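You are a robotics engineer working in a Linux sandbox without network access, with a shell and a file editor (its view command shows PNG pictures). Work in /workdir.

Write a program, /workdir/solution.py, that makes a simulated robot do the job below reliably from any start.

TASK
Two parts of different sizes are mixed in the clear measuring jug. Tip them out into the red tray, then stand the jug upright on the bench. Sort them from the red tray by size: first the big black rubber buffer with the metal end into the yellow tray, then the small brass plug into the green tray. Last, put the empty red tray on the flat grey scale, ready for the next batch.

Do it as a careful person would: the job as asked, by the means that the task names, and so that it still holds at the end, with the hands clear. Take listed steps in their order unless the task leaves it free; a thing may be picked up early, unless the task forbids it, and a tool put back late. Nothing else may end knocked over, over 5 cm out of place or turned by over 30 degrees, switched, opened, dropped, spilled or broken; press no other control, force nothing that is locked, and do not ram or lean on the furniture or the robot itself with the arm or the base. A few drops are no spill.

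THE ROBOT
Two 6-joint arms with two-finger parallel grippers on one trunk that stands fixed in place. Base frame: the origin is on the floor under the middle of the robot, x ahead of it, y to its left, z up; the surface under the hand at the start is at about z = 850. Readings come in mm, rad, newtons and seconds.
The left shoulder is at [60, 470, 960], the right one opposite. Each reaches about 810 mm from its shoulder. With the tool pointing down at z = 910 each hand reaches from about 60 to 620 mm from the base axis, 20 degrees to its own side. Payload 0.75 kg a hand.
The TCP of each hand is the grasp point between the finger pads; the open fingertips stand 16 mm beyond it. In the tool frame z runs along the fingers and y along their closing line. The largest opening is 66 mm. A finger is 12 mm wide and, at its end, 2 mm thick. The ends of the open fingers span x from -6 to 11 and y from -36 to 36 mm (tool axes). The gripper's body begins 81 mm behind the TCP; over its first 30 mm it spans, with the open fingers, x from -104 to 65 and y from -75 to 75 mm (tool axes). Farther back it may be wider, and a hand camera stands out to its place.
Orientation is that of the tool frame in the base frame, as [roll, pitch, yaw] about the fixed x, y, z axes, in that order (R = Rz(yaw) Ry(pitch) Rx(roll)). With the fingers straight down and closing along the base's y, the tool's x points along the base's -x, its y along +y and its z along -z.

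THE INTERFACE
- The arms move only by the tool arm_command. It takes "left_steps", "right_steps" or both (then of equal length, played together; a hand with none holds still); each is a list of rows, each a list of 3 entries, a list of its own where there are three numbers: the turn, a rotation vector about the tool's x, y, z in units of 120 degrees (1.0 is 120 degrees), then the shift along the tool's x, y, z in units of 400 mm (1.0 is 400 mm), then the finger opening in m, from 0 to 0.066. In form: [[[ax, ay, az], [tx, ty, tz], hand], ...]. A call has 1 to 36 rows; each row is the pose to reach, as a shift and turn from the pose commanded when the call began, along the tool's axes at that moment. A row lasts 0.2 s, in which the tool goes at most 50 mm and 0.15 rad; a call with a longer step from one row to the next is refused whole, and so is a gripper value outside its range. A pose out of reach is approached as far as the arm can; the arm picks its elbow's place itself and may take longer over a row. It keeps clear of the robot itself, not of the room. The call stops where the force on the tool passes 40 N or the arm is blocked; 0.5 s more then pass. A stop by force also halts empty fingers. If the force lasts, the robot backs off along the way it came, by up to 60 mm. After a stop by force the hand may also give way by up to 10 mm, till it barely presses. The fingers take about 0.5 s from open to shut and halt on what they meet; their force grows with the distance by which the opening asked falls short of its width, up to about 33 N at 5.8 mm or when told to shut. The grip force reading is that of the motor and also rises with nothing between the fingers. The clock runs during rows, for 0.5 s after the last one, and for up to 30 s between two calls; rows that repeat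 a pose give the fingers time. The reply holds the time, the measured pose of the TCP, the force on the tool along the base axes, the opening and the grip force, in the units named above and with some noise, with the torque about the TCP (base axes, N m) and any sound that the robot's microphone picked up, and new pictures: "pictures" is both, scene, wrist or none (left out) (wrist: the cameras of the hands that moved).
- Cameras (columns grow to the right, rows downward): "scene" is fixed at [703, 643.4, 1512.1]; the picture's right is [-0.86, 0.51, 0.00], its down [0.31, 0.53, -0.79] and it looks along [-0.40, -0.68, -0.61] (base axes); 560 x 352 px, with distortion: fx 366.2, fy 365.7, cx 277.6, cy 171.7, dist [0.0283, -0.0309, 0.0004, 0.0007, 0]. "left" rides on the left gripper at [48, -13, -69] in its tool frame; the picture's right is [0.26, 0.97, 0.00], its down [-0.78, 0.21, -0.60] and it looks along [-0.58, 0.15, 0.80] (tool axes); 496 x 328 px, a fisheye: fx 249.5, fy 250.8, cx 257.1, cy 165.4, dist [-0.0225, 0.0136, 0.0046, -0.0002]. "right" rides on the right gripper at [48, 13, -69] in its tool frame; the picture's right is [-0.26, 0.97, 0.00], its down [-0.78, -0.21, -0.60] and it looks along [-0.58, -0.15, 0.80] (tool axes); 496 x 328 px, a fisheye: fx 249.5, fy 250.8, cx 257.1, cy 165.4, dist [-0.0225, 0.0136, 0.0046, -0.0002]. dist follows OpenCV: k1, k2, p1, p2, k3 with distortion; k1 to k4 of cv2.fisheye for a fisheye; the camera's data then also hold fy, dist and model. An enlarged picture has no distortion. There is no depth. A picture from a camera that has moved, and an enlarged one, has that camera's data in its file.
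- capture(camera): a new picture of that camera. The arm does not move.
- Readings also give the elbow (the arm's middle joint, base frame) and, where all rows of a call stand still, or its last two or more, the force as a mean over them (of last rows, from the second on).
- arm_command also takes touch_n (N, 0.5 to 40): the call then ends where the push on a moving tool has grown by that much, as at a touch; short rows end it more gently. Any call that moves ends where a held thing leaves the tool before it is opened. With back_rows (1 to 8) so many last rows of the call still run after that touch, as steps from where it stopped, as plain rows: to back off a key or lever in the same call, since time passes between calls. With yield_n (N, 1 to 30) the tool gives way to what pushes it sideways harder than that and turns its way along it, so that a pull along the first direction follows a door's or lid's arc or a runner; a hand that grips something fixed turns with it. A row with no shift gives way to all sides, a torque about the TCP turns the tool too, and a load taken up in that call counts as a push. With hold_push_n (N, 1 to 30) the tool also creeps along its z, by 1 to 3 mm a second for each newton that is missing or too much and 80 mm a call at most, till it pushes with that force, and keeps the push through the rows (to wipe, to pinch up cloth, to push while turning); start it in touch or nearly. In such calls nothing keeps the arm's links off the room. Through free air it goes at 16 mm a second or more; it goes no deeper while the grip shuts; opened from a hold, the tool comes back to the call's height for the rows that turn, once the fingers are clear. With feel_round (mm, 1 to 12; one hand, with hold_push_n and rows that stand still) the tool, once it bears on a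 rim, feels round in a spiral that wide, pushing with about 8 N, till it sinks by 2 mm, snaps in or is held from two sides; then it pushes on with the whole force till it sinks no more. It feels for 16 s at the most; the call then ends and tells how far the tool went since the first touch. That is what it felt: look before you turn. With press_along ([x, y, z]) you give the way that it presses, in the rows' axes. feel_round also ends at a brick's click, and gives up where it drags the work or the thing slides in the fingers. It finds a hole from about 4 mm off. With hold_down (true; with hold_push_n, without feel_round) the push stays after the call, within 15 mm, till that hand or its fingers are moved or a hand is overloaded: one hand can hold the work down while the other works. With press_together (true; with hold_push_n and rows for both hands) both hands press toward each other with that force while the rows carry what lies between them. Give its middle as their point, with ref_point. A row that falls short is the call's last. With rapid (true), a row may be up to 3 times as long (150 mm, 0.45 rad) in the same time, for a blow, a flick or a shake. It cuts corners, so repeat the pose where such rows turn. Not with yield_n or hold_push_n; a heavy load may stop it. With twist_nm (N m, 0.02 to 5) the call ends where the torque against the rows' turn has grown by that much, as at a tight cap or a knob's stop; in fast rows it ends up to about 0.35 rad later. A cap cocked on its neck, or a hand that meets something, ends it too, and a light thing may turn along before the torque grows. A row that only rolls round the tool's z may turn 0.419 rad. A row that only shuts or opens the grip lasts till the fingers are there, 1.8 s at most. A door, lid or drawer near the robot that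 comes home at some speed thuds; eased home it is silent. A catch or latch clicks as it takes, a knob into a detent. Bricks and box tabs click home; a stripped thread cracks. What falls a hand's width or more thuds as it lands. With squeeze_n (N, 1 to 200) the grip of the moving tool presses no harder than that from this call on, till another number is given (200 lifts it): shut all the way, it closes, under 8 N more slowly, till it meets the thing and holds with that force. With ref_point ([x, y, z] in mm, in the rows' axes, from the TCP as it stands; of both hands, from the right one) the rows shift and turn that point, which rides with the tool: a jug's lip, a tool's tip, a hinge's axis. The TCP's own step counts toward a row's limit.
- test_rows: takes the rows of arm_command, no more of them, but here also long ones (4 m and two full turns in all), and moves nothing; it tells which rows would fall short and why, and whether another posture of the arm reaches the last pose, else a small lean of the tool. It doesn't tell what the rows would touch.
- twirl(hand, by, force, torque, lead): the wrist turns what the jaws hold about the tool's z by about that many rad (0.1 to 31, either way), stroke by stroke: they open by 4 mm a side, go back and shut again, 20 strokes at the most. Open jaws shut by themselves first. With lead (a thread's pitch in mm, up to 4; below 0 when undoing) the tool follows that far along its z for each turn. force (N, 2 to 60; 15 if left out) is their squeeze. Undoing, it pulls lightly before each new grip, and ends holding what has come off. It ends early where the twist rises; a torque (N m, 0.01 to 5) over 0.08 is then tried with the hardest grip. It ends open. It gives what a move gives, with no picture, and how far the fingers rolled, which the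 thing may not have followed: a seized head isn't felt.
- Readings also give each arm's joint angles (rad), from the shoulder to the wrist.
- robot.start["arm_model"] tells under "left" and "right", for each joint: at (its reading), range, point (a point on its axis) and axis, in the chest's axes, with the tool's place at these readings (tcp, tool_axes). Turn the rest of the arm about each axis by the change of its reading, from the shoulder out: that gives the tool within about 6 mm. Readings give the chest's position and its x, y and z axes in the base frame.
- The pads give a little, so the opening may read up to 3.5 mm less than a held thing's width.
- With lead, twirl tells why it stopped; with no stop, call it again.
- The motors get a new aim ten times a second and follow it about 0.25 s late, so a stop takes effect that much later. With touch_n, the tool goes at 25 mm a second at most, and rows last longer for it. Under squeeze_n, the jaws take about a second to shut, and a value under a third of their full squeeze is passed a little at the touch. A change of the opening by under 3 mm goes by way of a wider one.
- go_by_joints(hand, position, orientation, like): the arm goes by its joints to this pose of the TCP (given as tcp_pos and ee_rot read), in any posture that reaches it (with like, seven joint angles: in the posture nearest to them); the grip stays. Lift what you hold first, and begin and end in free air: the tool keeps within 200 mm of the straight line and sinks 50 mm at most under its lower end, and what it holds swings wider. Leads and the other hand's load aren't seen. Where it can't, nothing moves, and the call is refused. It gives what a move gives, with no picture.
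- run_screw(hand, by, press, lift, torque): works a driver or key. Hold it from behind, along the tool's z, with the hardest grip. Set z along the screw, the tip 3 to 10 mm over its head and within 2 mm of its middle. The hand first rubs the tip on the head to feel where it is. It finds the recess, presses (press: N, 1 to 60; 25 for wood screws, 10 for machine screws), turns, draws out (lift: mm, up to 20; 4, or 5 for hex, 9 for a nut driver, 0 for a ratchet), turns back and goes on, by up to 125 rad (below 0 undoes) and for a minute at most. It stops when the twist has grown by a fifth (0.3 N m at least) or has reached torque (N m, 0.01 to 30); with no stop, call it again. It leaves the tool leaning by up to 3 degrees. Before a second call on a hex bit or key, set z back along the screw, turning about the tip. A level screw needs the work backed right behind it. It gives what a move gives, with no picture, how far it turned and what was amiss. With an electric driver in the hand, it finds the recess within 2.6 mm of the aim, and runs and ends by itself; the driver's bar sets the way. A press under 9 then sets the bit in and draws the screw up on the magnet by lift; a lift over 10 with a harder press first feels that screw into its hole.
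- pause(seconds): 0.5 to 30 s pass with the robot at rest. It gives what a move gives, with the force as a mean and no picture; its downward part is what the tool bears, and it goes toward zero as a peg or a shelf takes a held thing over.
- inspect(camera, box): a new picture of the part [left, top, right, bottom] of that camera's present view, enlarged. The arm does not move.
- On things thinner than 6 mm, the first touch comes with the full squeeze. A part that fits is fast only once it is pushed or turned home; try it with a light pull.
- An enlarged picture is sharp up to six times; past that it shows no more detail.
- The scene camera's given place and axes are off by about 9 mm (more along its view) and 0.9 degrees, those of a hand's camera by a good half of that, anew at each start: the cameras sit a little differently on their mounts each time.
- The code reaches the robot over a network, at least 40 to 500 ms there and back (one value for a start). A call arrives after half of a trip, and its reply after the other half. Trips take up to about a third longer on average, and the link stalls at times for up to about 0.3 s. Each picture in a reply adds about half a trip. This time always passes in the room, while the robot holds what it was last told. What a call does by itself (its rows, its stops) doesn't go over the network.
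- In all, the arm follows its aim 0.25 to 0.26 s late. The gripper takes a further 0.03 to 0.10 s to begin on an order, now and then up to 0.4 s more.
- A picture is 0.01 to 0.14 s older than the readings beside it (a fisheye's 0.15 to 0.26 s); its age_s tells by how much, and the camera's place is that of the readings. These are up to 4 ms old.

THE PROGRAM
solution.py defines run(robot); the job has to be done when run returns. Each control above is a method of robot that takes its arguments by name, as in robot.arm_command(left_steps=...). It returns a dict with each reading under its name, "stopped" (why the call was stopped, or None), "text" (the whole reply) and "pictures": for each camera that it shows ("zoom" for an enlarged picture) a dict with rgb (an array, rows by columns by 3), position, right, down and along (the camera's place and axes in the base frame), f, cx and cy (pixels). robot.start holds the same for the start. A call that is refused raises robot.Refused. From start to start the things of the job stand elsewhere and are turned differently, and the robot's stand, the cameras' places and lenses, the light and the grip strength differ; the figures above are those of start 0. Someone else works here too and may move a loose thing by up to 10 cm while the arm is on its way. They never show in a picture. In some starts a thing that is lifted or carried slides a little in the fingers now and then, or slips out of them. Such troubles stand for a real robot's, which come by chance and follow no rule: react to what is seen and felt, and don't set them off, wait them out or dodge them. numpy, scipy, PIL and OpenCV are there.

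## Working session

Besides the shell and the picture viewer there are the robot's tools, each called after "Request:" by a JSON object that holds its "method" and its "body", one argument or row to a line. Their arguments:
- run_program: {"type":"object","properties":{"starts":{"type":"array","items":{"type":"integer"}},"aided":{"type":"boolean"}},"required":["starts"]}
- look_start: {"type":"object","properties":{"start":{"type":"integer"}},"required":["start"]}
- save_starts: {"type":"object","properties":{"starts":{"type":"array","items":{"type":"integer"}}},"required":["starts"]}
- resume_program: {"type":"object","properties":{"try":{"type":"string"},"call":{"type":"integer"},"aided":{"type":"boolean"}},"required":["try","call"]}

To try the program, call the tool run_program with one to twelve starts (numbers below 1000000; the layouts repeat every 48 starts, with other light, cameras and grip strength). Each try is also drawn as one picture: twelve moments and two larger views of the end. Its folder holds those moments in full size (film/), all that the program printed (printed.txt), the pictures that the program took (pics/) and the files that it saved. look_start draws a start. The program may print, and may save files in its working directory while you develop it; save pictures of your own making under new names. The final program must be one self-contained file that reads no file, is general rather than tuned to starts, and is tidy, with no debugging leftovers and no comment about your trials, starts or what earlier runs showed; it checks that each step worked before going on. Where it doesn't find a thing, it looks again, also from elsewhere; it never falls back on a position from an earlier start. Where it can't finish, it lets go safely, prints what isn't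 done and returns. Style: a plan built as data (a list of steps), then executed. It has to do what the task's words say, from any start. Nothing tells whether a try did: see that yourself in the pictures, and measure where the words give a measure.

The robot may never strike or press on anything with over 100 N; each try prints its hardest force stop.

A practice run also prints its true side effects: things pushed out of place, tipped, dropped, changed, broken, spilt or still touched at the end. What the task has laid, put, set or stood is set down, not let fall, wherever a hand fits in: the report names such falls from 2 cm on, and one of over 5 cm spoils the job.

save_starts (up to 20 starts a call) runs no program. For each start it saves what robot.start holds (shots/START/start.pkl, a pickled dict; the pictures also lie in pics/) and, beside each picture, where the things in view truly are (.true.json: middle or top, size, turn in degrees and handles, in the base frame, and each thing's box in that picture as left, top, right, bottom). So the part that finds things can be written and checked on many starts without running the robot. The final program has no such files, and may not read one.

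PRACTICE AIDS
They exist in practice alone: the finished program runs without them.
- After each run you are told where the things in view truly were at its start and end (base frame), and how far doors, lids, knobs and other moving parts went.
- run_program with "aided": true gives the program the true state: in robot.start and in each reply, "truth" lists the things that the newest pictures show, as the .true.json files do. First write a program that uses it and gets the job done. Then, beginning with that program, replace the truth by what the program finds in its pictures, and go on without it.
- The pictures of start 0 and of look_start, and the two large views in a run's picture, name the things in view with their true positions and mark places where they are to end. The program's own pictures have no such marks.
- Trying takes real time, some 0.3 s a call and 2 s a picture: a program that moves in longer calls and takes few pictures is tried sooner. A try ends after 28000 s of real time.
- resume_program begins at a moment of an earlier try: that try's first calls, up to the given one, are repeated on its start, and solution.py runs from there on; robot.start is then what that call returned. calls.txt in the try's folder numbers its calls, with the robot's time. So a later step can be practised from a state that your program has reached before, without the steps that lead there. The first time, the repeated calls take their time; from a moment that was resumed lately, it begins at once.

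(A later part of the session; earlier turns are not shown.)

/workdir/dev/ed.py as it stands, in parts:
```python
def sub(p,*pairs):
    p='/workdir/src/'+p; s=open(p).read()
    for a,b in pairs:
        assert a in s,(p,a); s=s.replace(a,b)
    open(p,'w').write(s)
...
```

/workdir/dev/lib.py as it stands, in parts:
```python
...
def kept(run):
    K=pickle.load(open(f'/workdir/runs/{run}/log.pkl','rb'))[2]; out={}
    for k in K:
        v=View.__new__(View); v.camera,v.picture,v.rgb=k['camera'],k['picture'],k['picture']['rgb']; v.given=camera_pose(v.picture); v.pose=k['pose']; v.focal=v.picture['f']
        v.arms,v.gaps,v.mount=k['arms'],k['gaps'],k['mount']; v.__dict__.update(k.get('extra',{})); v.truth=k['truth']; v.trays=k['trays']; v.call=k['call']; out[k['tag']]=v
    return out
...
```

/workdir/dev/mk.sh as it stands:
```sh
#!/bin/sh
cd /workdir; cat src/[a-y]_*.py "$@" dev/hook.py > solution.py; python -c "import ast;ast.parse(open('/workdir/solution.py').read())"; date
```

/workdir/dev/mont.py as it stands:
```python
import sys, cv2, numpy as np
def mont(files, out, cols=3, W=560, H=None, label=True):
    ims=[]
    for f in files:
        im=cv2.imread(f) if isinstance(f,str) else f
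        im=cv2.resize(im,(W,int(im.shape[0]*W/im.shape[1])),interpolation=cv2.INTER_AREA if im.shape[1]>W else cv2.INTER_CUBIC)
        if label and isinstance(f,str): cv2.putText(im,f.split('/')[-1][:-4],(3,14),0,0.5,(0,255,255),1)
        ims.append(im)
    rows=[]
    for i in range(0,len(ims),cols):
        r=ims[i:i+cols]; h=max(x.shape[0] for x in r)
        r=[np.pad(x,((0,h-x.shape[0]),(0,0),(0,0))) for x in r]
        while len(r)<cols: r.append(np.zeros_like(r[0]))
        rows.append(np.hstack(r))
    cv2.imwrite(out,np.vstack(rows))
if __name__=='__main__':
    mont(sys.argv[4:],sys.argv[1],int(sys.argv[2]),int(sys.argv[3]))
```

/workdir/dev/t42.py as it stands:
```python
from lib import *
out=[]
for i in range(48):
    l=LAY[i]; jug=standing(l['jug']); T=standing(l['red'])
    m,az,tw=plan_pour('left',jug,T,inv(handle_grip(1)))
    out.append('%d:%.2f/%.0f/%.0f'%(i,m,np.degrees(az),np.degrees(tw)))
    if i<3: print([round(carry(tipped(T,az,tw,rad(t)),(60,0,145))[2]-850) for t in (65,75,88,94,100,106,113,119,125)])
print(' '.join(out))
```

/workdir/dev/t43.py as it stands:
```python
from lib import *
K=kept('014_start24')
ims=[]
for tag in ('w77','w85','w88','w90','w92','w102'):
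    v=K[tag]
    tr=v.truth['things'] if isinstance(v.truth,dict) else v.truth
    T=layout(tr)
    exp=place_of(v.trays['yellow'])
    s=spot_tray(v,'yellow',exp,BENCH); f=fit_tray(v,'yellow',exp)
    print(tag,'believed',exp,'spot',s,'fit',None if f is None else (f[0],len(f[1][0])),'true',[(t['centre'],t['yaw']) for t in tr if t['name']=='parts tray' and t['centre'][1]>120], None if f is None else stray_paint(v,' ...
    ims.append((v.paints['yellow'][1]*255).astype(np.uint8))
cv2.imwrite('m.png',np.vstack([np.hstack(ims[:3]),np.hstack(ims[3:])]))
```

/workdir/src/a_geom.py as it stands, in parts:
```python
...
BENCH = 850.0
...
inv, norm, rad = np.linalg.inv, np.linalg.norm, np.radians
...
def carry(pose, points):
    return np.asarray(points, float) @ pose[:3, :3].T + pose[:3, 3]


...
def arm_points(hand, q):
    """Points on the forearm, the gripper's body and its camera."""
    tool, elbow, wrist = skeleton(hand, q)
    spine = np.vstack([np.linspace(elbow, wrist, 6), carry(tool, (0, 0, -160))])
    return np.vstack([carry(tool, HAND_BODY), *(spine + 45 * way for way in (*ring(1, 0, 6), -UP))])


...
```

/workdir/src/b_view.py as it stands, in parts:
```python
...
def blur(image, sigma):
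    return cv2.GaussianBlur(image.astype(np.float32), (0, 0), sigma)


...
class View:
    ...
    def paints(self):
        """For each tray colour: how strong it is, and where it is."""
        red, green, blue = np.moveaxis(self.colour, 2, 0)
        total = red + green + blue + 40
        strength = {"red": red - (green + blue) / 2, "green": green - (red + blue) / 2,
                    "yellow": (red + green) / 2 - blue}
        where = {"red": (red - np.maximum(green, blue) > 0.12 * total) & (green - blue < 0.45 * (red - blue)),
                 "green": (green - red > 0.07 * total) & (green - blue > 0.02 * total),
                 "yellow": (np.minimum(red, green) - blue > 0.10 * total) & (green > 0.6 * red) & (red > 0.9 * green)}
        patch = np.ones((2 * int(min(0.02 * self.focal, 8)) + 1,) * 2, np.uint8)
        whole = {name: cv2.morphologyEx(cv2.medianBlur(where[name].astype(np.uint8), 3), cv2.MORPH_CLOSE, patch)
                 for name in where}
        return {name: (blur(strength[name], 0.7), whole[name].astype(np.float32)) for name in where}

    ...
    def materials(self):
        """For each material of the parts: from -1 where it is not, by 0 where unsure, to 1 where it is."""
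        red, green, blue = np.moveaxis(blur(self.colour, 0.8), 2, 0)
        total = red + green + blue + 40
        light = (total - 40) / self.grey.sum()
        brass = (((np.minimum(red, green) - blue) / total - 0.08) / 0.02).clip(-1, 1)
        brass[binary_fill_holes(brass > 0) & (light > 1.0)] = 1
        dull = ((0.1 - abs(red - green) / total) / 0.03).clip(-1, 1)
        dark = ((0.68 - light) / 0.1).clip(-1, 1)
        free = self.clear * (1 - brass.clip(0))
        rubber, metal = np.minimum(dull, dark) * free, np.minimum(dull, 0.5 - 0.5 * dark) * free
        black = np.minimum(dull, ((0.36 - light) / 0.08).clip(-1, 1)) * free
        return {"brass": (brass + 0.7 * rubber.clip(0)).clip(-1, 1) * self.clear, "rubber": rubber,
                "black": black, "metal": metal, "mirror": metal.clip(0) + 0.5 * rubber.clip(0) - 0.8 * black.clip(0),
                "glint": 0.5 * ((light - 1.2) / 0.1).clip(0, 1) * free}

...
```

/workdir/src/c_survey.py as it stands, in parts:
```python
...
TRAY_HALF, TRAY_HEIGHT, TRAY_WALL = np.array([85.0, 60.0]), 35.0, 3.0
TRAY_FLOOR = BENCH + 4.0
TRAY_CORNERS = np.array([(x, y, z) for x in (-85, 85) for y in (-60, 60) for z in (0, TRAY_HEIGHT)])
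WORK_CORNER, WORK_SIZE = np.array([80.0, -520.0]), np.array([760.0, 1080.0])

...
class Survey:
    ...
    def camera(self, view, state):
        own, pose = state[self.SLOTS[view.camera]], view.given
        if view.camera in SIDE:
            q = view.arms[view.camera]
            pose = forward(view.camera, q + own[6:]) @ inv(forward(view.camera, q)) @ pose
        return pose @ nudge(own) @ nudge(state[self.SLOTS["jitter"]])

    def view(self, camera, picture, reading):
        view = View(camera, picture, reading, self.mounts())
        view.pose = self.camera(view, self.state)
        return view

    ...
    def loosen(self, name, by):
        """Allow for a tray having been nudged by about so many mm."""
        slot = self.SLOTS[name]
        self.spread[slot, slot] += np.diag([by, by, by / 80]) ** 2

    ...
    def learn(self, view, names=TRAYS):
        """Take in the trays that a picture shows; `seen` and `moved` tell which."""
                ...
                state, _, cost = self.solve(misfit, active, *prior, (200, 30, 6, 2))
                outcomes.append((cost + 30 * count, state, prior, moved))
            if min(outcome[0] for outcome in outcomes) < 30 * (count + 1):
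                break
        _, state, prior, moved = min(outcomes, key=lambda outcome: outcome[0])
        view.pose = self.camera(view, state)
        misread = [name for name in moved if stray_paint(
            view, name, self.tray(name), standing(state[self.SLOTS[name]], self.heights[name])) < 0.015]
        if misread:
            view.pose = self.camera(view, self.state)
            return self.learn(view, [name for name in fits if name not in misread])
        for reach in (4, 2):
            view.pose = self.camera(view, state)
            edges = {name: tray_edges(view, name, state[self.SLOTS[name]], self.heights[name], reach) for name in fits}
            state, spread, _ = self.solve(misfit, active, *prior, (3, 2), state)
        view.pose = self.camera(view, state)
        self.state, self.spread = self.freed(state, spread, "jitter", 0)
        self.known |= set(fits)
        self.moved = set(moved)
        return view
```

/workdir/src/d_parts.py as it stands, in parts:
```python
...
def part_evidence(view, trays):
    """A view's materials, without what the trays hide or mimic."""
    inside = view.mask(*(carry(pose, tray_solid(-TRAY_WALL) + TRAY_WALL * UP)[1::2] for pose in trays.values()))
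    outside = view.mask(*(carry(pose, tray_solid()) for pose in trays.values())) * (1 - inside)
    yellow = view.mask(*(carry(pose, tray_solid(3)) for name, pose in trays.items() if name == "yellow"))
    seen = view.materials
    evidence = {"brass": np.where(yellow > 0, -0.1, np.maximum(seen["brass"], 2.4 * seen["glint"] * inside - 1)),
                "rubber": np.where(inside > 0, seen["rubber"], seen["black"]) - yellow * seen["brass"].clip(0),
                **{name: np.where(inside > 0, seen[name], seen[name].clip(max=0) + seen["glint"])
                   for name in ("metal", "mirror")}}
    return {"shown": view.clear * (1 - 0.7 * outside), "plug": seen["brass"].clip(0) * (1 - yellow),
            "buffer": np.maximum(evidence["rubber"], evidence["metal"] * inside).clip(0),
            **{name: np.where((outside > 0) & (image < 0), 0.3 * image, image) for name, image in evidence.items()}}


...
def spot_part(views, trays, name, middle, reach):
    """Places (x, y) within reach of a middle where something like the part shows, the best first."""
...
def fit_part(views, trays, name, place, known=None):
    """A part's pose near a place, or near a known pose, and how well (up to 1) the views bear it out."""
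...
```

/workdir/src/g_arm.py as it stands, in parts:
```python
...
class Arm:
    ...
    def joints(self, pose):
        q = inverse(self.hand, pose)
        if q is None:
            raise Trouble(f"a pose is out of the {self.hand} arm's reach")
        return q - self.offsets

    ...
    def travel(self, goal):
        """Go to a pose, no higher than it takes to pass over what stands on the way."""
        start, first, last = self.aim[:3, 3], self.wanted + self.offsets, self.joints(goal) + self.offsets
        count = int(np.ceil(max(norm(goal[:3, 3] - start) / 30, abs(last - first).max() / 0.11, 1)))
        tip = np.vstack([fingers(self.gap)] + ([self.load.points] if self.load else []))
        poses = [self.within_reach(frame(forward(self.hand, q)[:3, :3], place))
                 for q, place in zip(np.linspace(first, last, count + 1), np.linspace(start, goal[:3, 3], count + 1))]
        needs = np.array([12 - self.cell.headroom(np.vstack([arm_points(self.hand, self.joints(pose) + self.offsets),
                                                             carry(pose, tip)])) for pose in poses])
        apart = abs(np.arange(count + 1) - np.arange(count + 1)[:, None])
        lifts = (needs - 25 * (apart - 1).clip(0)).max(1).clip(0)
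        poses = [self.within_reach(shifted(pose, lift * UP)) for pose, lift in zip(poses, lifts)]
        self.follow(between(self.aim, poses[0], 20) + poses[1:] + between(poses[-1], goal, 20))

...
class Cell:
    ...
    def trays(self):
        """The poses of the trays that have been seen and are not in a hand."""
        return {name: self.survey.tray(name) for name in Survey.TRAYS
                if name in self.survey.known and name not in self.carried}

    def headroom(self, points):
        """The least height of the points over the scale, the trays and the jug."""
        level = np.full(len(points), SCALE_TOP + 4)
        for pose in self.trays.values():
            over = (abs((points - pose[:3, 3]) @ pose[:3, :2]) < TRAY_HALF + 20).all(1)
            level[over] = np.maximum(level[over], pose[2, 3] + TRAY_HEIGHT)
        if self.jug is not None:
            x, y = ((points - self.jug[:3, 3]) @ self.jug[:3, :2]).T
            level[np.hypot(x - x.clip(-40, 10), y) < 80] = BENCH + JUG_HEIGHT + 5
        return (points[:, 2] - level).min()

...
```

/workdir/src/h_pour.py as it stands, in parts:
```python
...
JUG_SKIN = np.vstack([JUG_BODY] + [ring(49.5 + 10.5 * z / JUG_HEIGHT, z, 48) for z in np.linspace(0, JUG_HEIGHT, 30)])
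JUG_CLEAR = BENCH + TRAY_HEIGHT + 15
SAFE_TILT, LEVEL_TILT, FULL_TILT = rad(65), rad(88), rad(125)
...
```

View /workdir/dev/m.png

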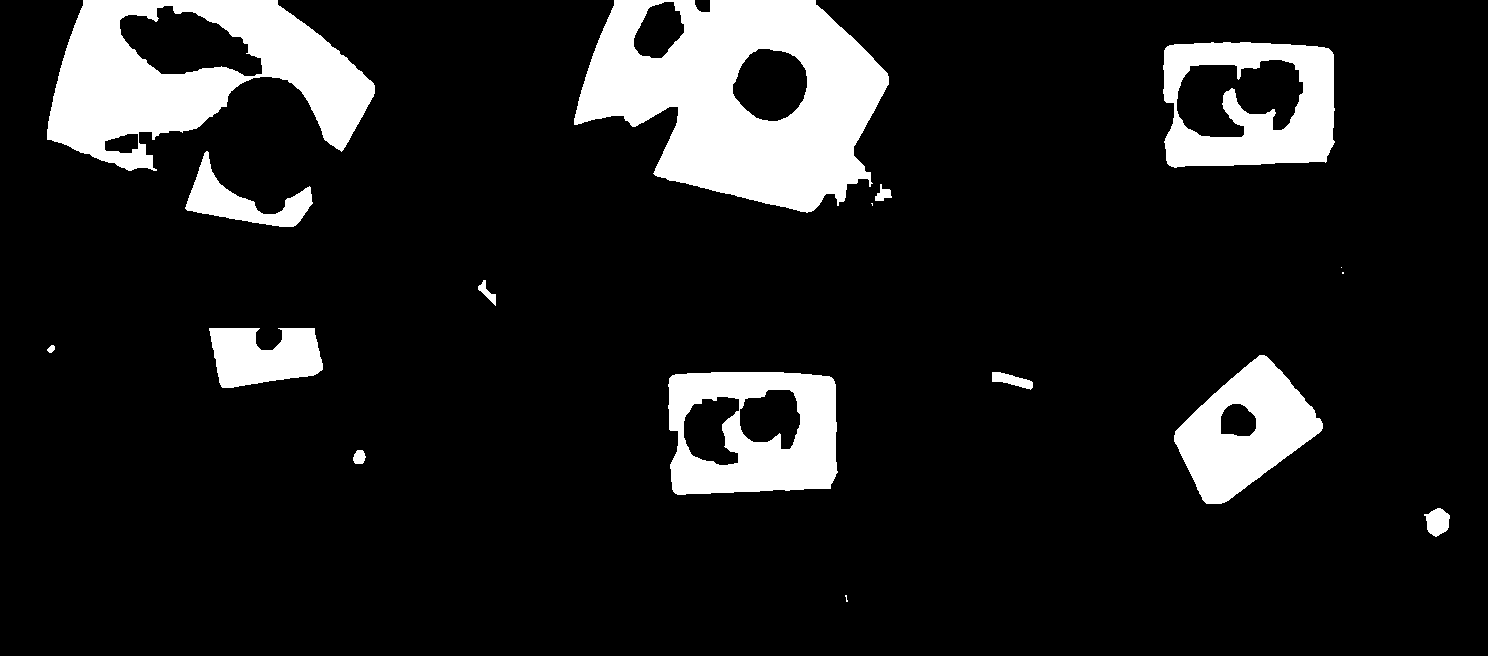

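```bash
cd /workdir/dev; cat ed.py; python t42.py; cp -r ../src ../src_014; python - <<'E'
from ed import *
sub('b_view.py','''        return {name: (blur(strength[name], 0.7), whole[name].astype(np.float32)) for name in where}''',
'''        return {name: (blur(strength[name], 0.7), binary_fill_holes(whole[name]).astype(np.float32)) for name in where}''')
sub('b_view.py','''        brass[binary_fill_holes(brass > 0) & (light > 1.0)] = 1
''','''        shine = binary_fill_holes(brass > 0) & (light > 1.0)
        brass, glare = np.where(shine, 1, brass), shine * (-brass).clip(0) * self.clear
''')
sub('b_view.py','''"glint": 0.5 * ((light - 1.2) / 0.1).clip(0, 1) * free}''','''"glint": 0.5 * ((light - 1.2) / 0.1).clip(0, 1) * free, "glare": 0.5 * glare}''')
sub('d_parts.py','''np.where(inside > 0, seen[name], seen[name].clip(max=0) + seen["glint"])''','''np.where(inside > 0, seen[name] + yellow * seen["glare"], seen[name].clip(max=0) + seen["glint"])''')
sub('c_survey.py','''        if misread:
            view.pose = self.camera(view, self.state)
            return self.learn(view, [name for name in fits if name not in misread])
''','''        if misread:
            nudged = [name for name in misread if norm((state - self.state)[self.SLOTS[name]] * (1, 1, 80)) < 8]
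            for name in nudged:
                self.loosen(name, 3)
            view.pose = self.camera(view, self.state)
            return self.learn(view, [name for name in fits if name in nudged or name not in misread])
''')
sub('c_survey.py','''TRAY_FLOOR = BENCH + 4.0
''','''TRAY_FLOOR = BENCH + 4.0
FILLED_HEIGHT = 60.0   # of a tray in which a part stands on end
''')
sub('h_pour.py','JUG_CLEAR = BENCH + TRAY_HEIGHT + 15','JUG_CLEAR = BENCH + FILLED_HEIGHT + 15')
sub('g_arm.py','''    def headroom(self, points):''','''    def headroom(self, points, tray_height=TRAY_HEIGHT):''')
sub('g_arm.py','''pose[2, 3] + TRAY_HEIGHT)
        if self.jug''','''pose[2, 3] + tray_height)
        if self.jug''')
sub('g_arm.py','''        needs = np.array([12 - self.cell.headroom(np.vstack([arm_points(self.hand, self.joints(pose) + self.offsets),
                                                             carry(pose, tip)])) for pose in poses])
''','''        bodies = [np.vstack([arm_points(self.hand, self.joints(pose) + self.offsets), carry(pose, tip)]) for pose in poses]
        needs = np.array([12 - self.cell.headroom(body, FILLED_HEIGHT) for body in bodies])
''')
E
python t42.py; python t43.py
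```

```text
def sub(p,*pairs):
    p='/workdir/src/'+p; s=open(p).read()
    for a,b in pairs:
        assert a in s,(p,a); s=s.replace(a,b)
    open(p,'w').write(s)
def cut(p,a,b,new):
    p='/workdir/src/'+p; s=open(p).read(); i=s.index(a); j=s.index(b,i) if b else len(s)
    open(p,'w').write(s[:i]+new+s[j:])
[105, 75, 41, 36, 32, 28, 27, 26, 26]
[105, 75, 41, 36, 32, 28, 27, 26, 26]
[105, 75, 40, 33, 28, 27, 27, 26, 26]
0:0.28/75/0 1:0.30/80/0 2:0.30/80/0 3:0.25/80/0 4:0.24/80/0 5:0.27/75/0 6:0.27/75/0 7:0.30/80/0 8:0.29/85/0 9:0.27/80/0 10:0.30/85/0 11:0.28/80/0 12:0.30/85/0 13:0.26/85/0 14:0.24/85/0 15:0.28/85/0 16:0.29/85/0 17:0.25/90/0 18:0.30/75/0 19:0.24/85/0 20:0.27/85/0 21:0.29/85/0 22:0.28/75/0 23:0.27/85/0 24:0.28/85/0 25:0.30/75/0 26:0.27/75/0 27:0.29/85/0 28:0.30/80/0 29:0.27/85/0 30:0.24/80/0 31:0.20/70/0 32:0.22/85/0 33:0.25/75/0 34:0.30/85/0 35:0.27/85/0 36:0.27/65/0 37:0.21/70/0 38:0.26/80/0 39:0.27/80/0 40:0.28/85/0 41:0.24/80/0 42:0.21/75/0 43:0.30/75/0 44:0.25/80/0 45:0.28/85/0 46:0.22/75/0 47:0.28/85/0
[105, 75, 41, 36, 32, 28, 27, 26, 26]
[105, 75, 41, 36, 32, 28, 27, 26, 26]
[105, 75, 40, 33, 28, 27, 27, 26, 26]
0:0.28/75/0 1:0.30/80/0 2:0.30/80/0 3:0.25/80/0 4:0.24/80/0 5:0.27/75/0 6:0.27/75/0 7:0.30/80/0 8:0.29/85/0 9:0.27/80/0 10:0.30/85/0 11:0.28/80/0 12:0.30/85/0 13:0.26/85/0 14:0.24/85/0 15:0.28/85/0 16:0.29/85/0 17:0.25/90/0 18:0.30/75/0 19:0.24/85/0 20:0.27/85/0 21:0.29/85/0 22:0.28/75/0 23:0.27/85/0 24:0.28/85/0 25:0.30/75/0 26:0.27/75/0 27:0.29/85/0 28:0.30/80/0 29:0.27/85/0 30:0.24/80/0 31:0.20/70/0 32:0.22/85/0 33:0.25/75/0 34:0.30/85/0 35:0.27/85/0 36:0.27/65/0 37:0.21/70/0 38:0.26/80/0 39:0.27/80/0 40:0.28/85/0 41:0.24/80/0 42:0.21/75/0 43:0.30/75/0 44:0.25/80/0 45:0.28/85/0 46:0.22/75/0 47:0.28/85/0
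w77 believed [495.71 191.31  -1.35] spot None fit None true [([484.0, 194.0, 867.0], 103.0)] None
w85 believed [495.32 191.27  -1.35] spot [488.   184.    -1.35] fit (array([492.01, 194.36,  -1.36]), 35) true [([483.0, 196.0, 867.0], 103.0)] 0.0049883425
w88 believed [494.89 191.26  -1.35] spot [492.   192.    -1.35] fit (array([491.46, 193.76,  -1.35]), 55) true [([483.0, 196.0, 867.0], 103.0)] 7.7567485e-05
w90 believed [494.18 191.09  -1.35] spot [496.   188.    -1.35] fit (array([492.45, 192.29,  -1.35]), 40) true [([483.0, 196.0, 867.0], 103.0)] 0.0
w92 believed [493.14 191.04  -1.35] spot [492.   192.    -1.35] fit (array([492.32, 193.25,  -1.35]), 55) true [([483.0, 196.0, 867.0], 103.0)] 0.0
w102 believed [492.69 192.25  -1.35] spot [496.   200.    -1.35] fit (array([492.08, 193.95,  -1.35]), 61) true [([483.0, 196.0, 867.0], 103.0)] 0.0Traceback (most recent call last):
  File "<stdin>", line 2, in <module>
  File "/workdir/dev/ed.py", line 3, in sub
    for a,b in pairs:
        ^^^
ValueError: too many values to unpack (expected 2)
```

```bash
cd /workdir/dev; cat > ed.py <<'E'
def sub(p,*pairs):
    if isinstance(pairs[0],str): pairs=[pairs]
    p='/workdir/src/'+p; s=open(p).read()
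    for a,b in pairs:
        assert a in s,(p,a); s=s.replace(a,b)
    open(p,'w').write(s)
def cut(p,a,b,new):
    p='/workdir/src/'+p; s=open(p).read(); i=s.index(a); j=s.index(b,i) if b else len(s)
    open(p,'w').write(s[:i]+new+s[j:])
E
python - <<'E'
from ed import *
sub('b_view.py','''        return {name: (blur(strength[name], 0.7), whole[name].astype(np.float32)) for name in where}''',
'''        return {name: (blur(strength[name], 0.7), binary_fill_holes(whole[name]).astype(np.float32)) for name in where}''')
sub('b_view.py','''        brass[binary_fill_holes(brass > 0) & (light > 1.0)] = 1
''','''        shine = binary_fill_holes(brass > 0) & (light > 1.0)
        brass, glare = np.where(shine, 1, brass), shine * (-brass).clip(0) * self.clear
''')
sub('b_view.py','''"glint": 0.5 * ((light - 1.2) / 0.1).clip(0, 1) * free}''','''"glint": 0.5 * ((light - 1.2) / 0.1).clip(0, 1) * free, "glare": 0.5 * glare}''')
sub('d_parts.py','''np.where(inside > 0, seen[name], seen[name].clip(max=0) + seen["glint"])''','''np.where(inside > 0, seen[name] + yellow * seen["glare"], seen[name].clip(max=0) + seen["glint"])''')
sub('c_survey.py','''        if misread:
            view.pose = self.camera(view, self.state)
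            return self.learn(view, [name for name in fits if name not in misread])
''','''        if misread:
            nudged = [name for name in misread if norm((state - self.state)[self.SLOTS[name]] * (1, 1, 80)) < 8]
            for name in nudged:
                self.loosen(name, 3)
            view.pose = self.camera(view, self.state)
            return self.learn(view, [name for name in fits if name in nudged or name not in misread])
''')
sub('c_survey.py','''TRAY_FLOOR = BENCH + 4.0
''','''TRAY_FLOOR = BENCH + 4.0
FILLED_HEIGHT = 60.0   # of a tray in which a part stands on end
''')
sub('h_pour.py','JUG_CLEAR = BENCH + TRAY_HEIGHT + 15','JUG_CLEAR = BENCH + FILLED_HEIGHT + 15')
sub('g_arm.py','''    def headroom(self, points):''','''    def headroom(self, points, tray_height=TRAY_HEIGHT):''')
sub('g_arm.py','''pose[2, 3] + TRAY_HEIGHT)
        if self.jug''','''pose[2, 3] + tray_height)
        if self.jug''')
sub('g_arm.py','''        needs = np.array([12 - self.cell.headroom(np.vstack([arm_points(self.hand, self.joints(pose) + self.offsets),
                                                             carry(pose, tip)])) for pose in poses])
''','''        bodies = [np.vstack([arm_points(self.hand, self.joints(pose) + self.offsets), carry(pose, tip)]) for pose in poses]
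        needs = np.array([12 - self.cell.headroom(body, FILLED_HEIGHT) for body in bodies])
''')
E
python t42.py; python t43.py; cat t39.py | head -40; cat t41.py | head -30
```

```text
[130, 89, 41, 36, 32, 28, 27, 26, 26]
[130, 89, 41, 36, 32, 28, 27, 26, 26]
[130, 89, 40, 33, 28, 27, 27, 26, 26]
0:0.28/75/0 1:0.30/80/0 2:0.30/80/0 3:0.25/80/0 4:0.24/80/0 5:0.27/75/0 6:0.26/70/0 7:0.30/80/0 8:0.29/85/0 9:0.26/80/0 10:0.30/85/0 11:0.28/80/0 12:0.30/85/0 13:0.26/85/0 14:0.24/85/0 15:0.28/85/0 16:0.29/85/0 17:0.25/90/0 18:0.30/75/0 19:0.24/85/0 20:0.27/85/0 21:0.29/85/0 22:0.28/75/0 23:0.26/80/0 24:0.28/85/0 25:0.29/80/0 26:0.27/75/0 27:0.29/85/0 28:0.30/80/0 29:0.27/85/0 30:0.23/80/0 31:0.19/70/0 32:0.22/85/0 33:0.25/75/0 34:0.30/85/0 35:0.27/85/0 36:0.27/65/0 37:0.21/70/0 38:0.25/80/0 39:0.26/80/0 40:0.28/85/0 41:0.24/80/0 42:0.18/80/-25 43:0.30/75/0 44:0.24/80/0 45:0.28/85/0 46:0.22/75/0 47:0.28/85/0
w77 believed [495.71 191.31  -1.35] spot [496.   188.    -1.44] fit (array([494.01, 193.66,  -1.38]), 27) true [([484.0, 194.0, 867.0], 103.0)] 0.0
w85 believed [495.32 191.27  -1.35] spot [488.   184.    -1.35] fit (array([492.01, 194.36,  -1.36]), 35) true [([483.0, 196.0, 867.0], 103.0)] 0.0042896443
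w88 believed [494.89 191.26  -1.35] spot [492.   192.    -1.35] fit (array([491.46, 193.76,  -1.35]), 55) true [([483.0, 196.0, 867.0], 103.0)] 5.095022e-05
w90 believed [494.18 191.09  -1.35] spot [496.   188.    -1.35] fit (array([492.45, 192.29,  -1.35]), 40) true [([483.0, 196.0, 867.0], 103.0)] 0.0
w92 believed [493.14 191.04  -1.35] spot [492.   192.    -1.35] fit (array([492.32, 193.25,  -1.35]), 55) true [([483.0, 196.0, 867.0], 103.0)] 0.0
w102 believed [492.69 192.25  -1.35] spot [496.   200.    -1.35] fit (array([492.08, 193.95,  -1.35]), 61) true [([483.0, 196.0, 867.0], 103.0)] 0.0
from lib import *
import os
def views():
    for d in pickle.load(open('set.pkl','rb')):
        v=View.__new__(View); v.__dict__.update(d.pop('state')); d['v']=v; yield d
def draw(v,name,pose,txt):
    im=bgr(v); first=0
    for rod in PARTS[name]:
        cv2.polylines(im,[cv2.convexHull(v.project(carry(pose,PART_POINTS[name][first:first+2*rod.sides])).astype(np.int32))],True,(255,255,0),1); first+=2*rod.sides
    c=v.project(pose[:3,3]); r=max(int(45*v.focal/norm(v.pose[:3,3]-pose[:3,3])),20)
    im=cv2.resize(cv2.getRectSubPix(im,(2*r,2*r),tuple(map(float,c))),(240,240))
    for k,t in enumerate(txt.split('\n')): cv2.putText(im,t,(3,14+16*k),0,0.5,(0,255,255),1,cv2.LINE_AA)
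    return im
if __name__=='__main__':
    EDGE_WORTH=float(sys.argv[2]); import lib; lib.EDGE_WORTH=EDGE_WORTH
    out=[]; t0=time.time()
    for d in views():
        if d['name']!=sys.argv[1]: continue
        v=d.pop('v'); P=spot_part([v],v.trays,d['name'],d['place'],30); pose,q=fit_part([v],v.trays,d['name'],P[0] if P else d['place']); d['spot']=bool(P); q=(q,q); d.update(pose=pose,q2=q)
        if d['ok']:
            d['err']=norm((pose[:3,3]-d['off']-d['truth']['centre'])[:2]); d['terr']=np.degrees(np.arccos(pose[2,2]))-d['truth'].get('tilt',0)
        d['im']=draw(v,d['name'],pose,'%s %s\n%s %s'%(d['run'][9:],d['tag'],np.round(q,2),'%.0f %.0f'%(d['err'],d['terr']) if d['ok'] else 'X')); out.append(d)
    pickle.dump(out,open(f'fit_{sys.argv[1]}{sys.argv[2]}.pkl','wb'))
    ok=[d for d in out if d['ok']]; P=[5,10,25,50,75,90,97]
    print(sys.argv[1:],len(ok),'%.0fs'%(time.time()-t0),'err',np.percentile([d['err'] for d in ok],P[3:]),'tilt>15:',sum(abs(d['terr'])>15 for d in ok))
    print(' true q',np.percentile([d['q2'] for d in ok],[0,3,10,50],axis=0).T.round(2).tolist()); print(' false',sorted([np.round(d['q2'],2).tolist() for d in out if not d['ok']],key=lambda q:-sum(q))[:10])
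from t39 import *
import lib
HARD=[('8','z82'),('16','z82'),('16','z96'),('17','z81'),('20','z105'),('22','z66'),('10','z66'),('20','z92'),('20','z111'),('17','z57')]
ims=[]
for d in views():
    if d['name']!='buffer' or (d['run'][9:],d['tag']) not in HARD: continue
    v=d['v']; E=part_evidence(v,v.trays); P=spot_part([v],v.trays,'buffer',d['place'],30)[0]; fl=floor_at(v.trays,P)
    t0=time.time(); pose,q=fit_part([v],v.trays,'buffer',P); t1=time.time()
    sc=lambda p:part_match(v,E,'buffer',p)@(1,0,5,0)-8*(p[2,3]-850)
    c=np.array(d['truth']['centre'])+d['off']; fits=[]
    for az in rad(np.arange(0,360,15)):
        ax=turn_z(az)@turn_y(rad(d['truth'].get('tilt',0)))
        f=lambda x:sc(resting('buffer',ax@turn(np.r_[x[2:],0]),x,fl))
        s,x=climb(f,np.r_[c[:2],0,0],(2,2,0.1,0.1),1); fits.append((s,resting('buffer',ax@turn(np.r_[x[2:],0]),x,fl)))
    s,p=max(fits,key=lambda f:f[0])
    print(d['run'],d['tag'],'found %.0f true %.0f'%(sc(pose),s),part_match(v,E,'buffer',pose).round(),part_match(v,E,'buffer',p).round(),'spot off',(P-carry(p,(0,0,-10))[:2]).round(),'%.1fs'%(t1-t0),v.rgb.shape)
```

```bash
cd /workdir/dev; cat > t44.py <<'E'
from lib import *
K=kept('014_start24')
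for tag in ('w85','z86','w88','w92','z103'):
    v=K[tag]; P=spot_part([v],v.trays,'buffer',v.trays['yellow'][:3,3],100)
    print(tag,P, [ (lambda r:(r[0][:3,3],np.degrees(np.arccos(r[0][2,2])),r[1]))(fit_part([v],v.trays,'buffer',p)) for p in P[:1]])
E
python t44.py; sh mk.sh
```

```text
w85 [array([503.32, 185.27])] [(array([502.09, 191.04, 880.24]), np.float64(3.7345108610752193), np.float64(0.8138642513909504))]
z86 [array([503.32, 183.27])] [(array([501.81, 191.06, 880.11]), np.float64(0.16087000294622536), np.float64(0.8252584857017088))]
w88 [array([502.89, 189.26]), array([484.89, 249.26])] [(array([501.26, 190.6 , 880.23]), np.float64(3.677332385983757), np.float64(0.7758540109164176))]
w92 [array([503.14, 189.04])] [(array([501.87, 190.85, 881.08]), np.float64(3.0650000412905034), np.float64(0.7880603700690482))]
z103 [array([492.69, 182.25])] [(array([500.93, 190.25, 880.26]), np.float64(3.782595267016585), np.float64(0.8737075873435691))]
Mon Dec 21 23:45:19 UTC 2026
```

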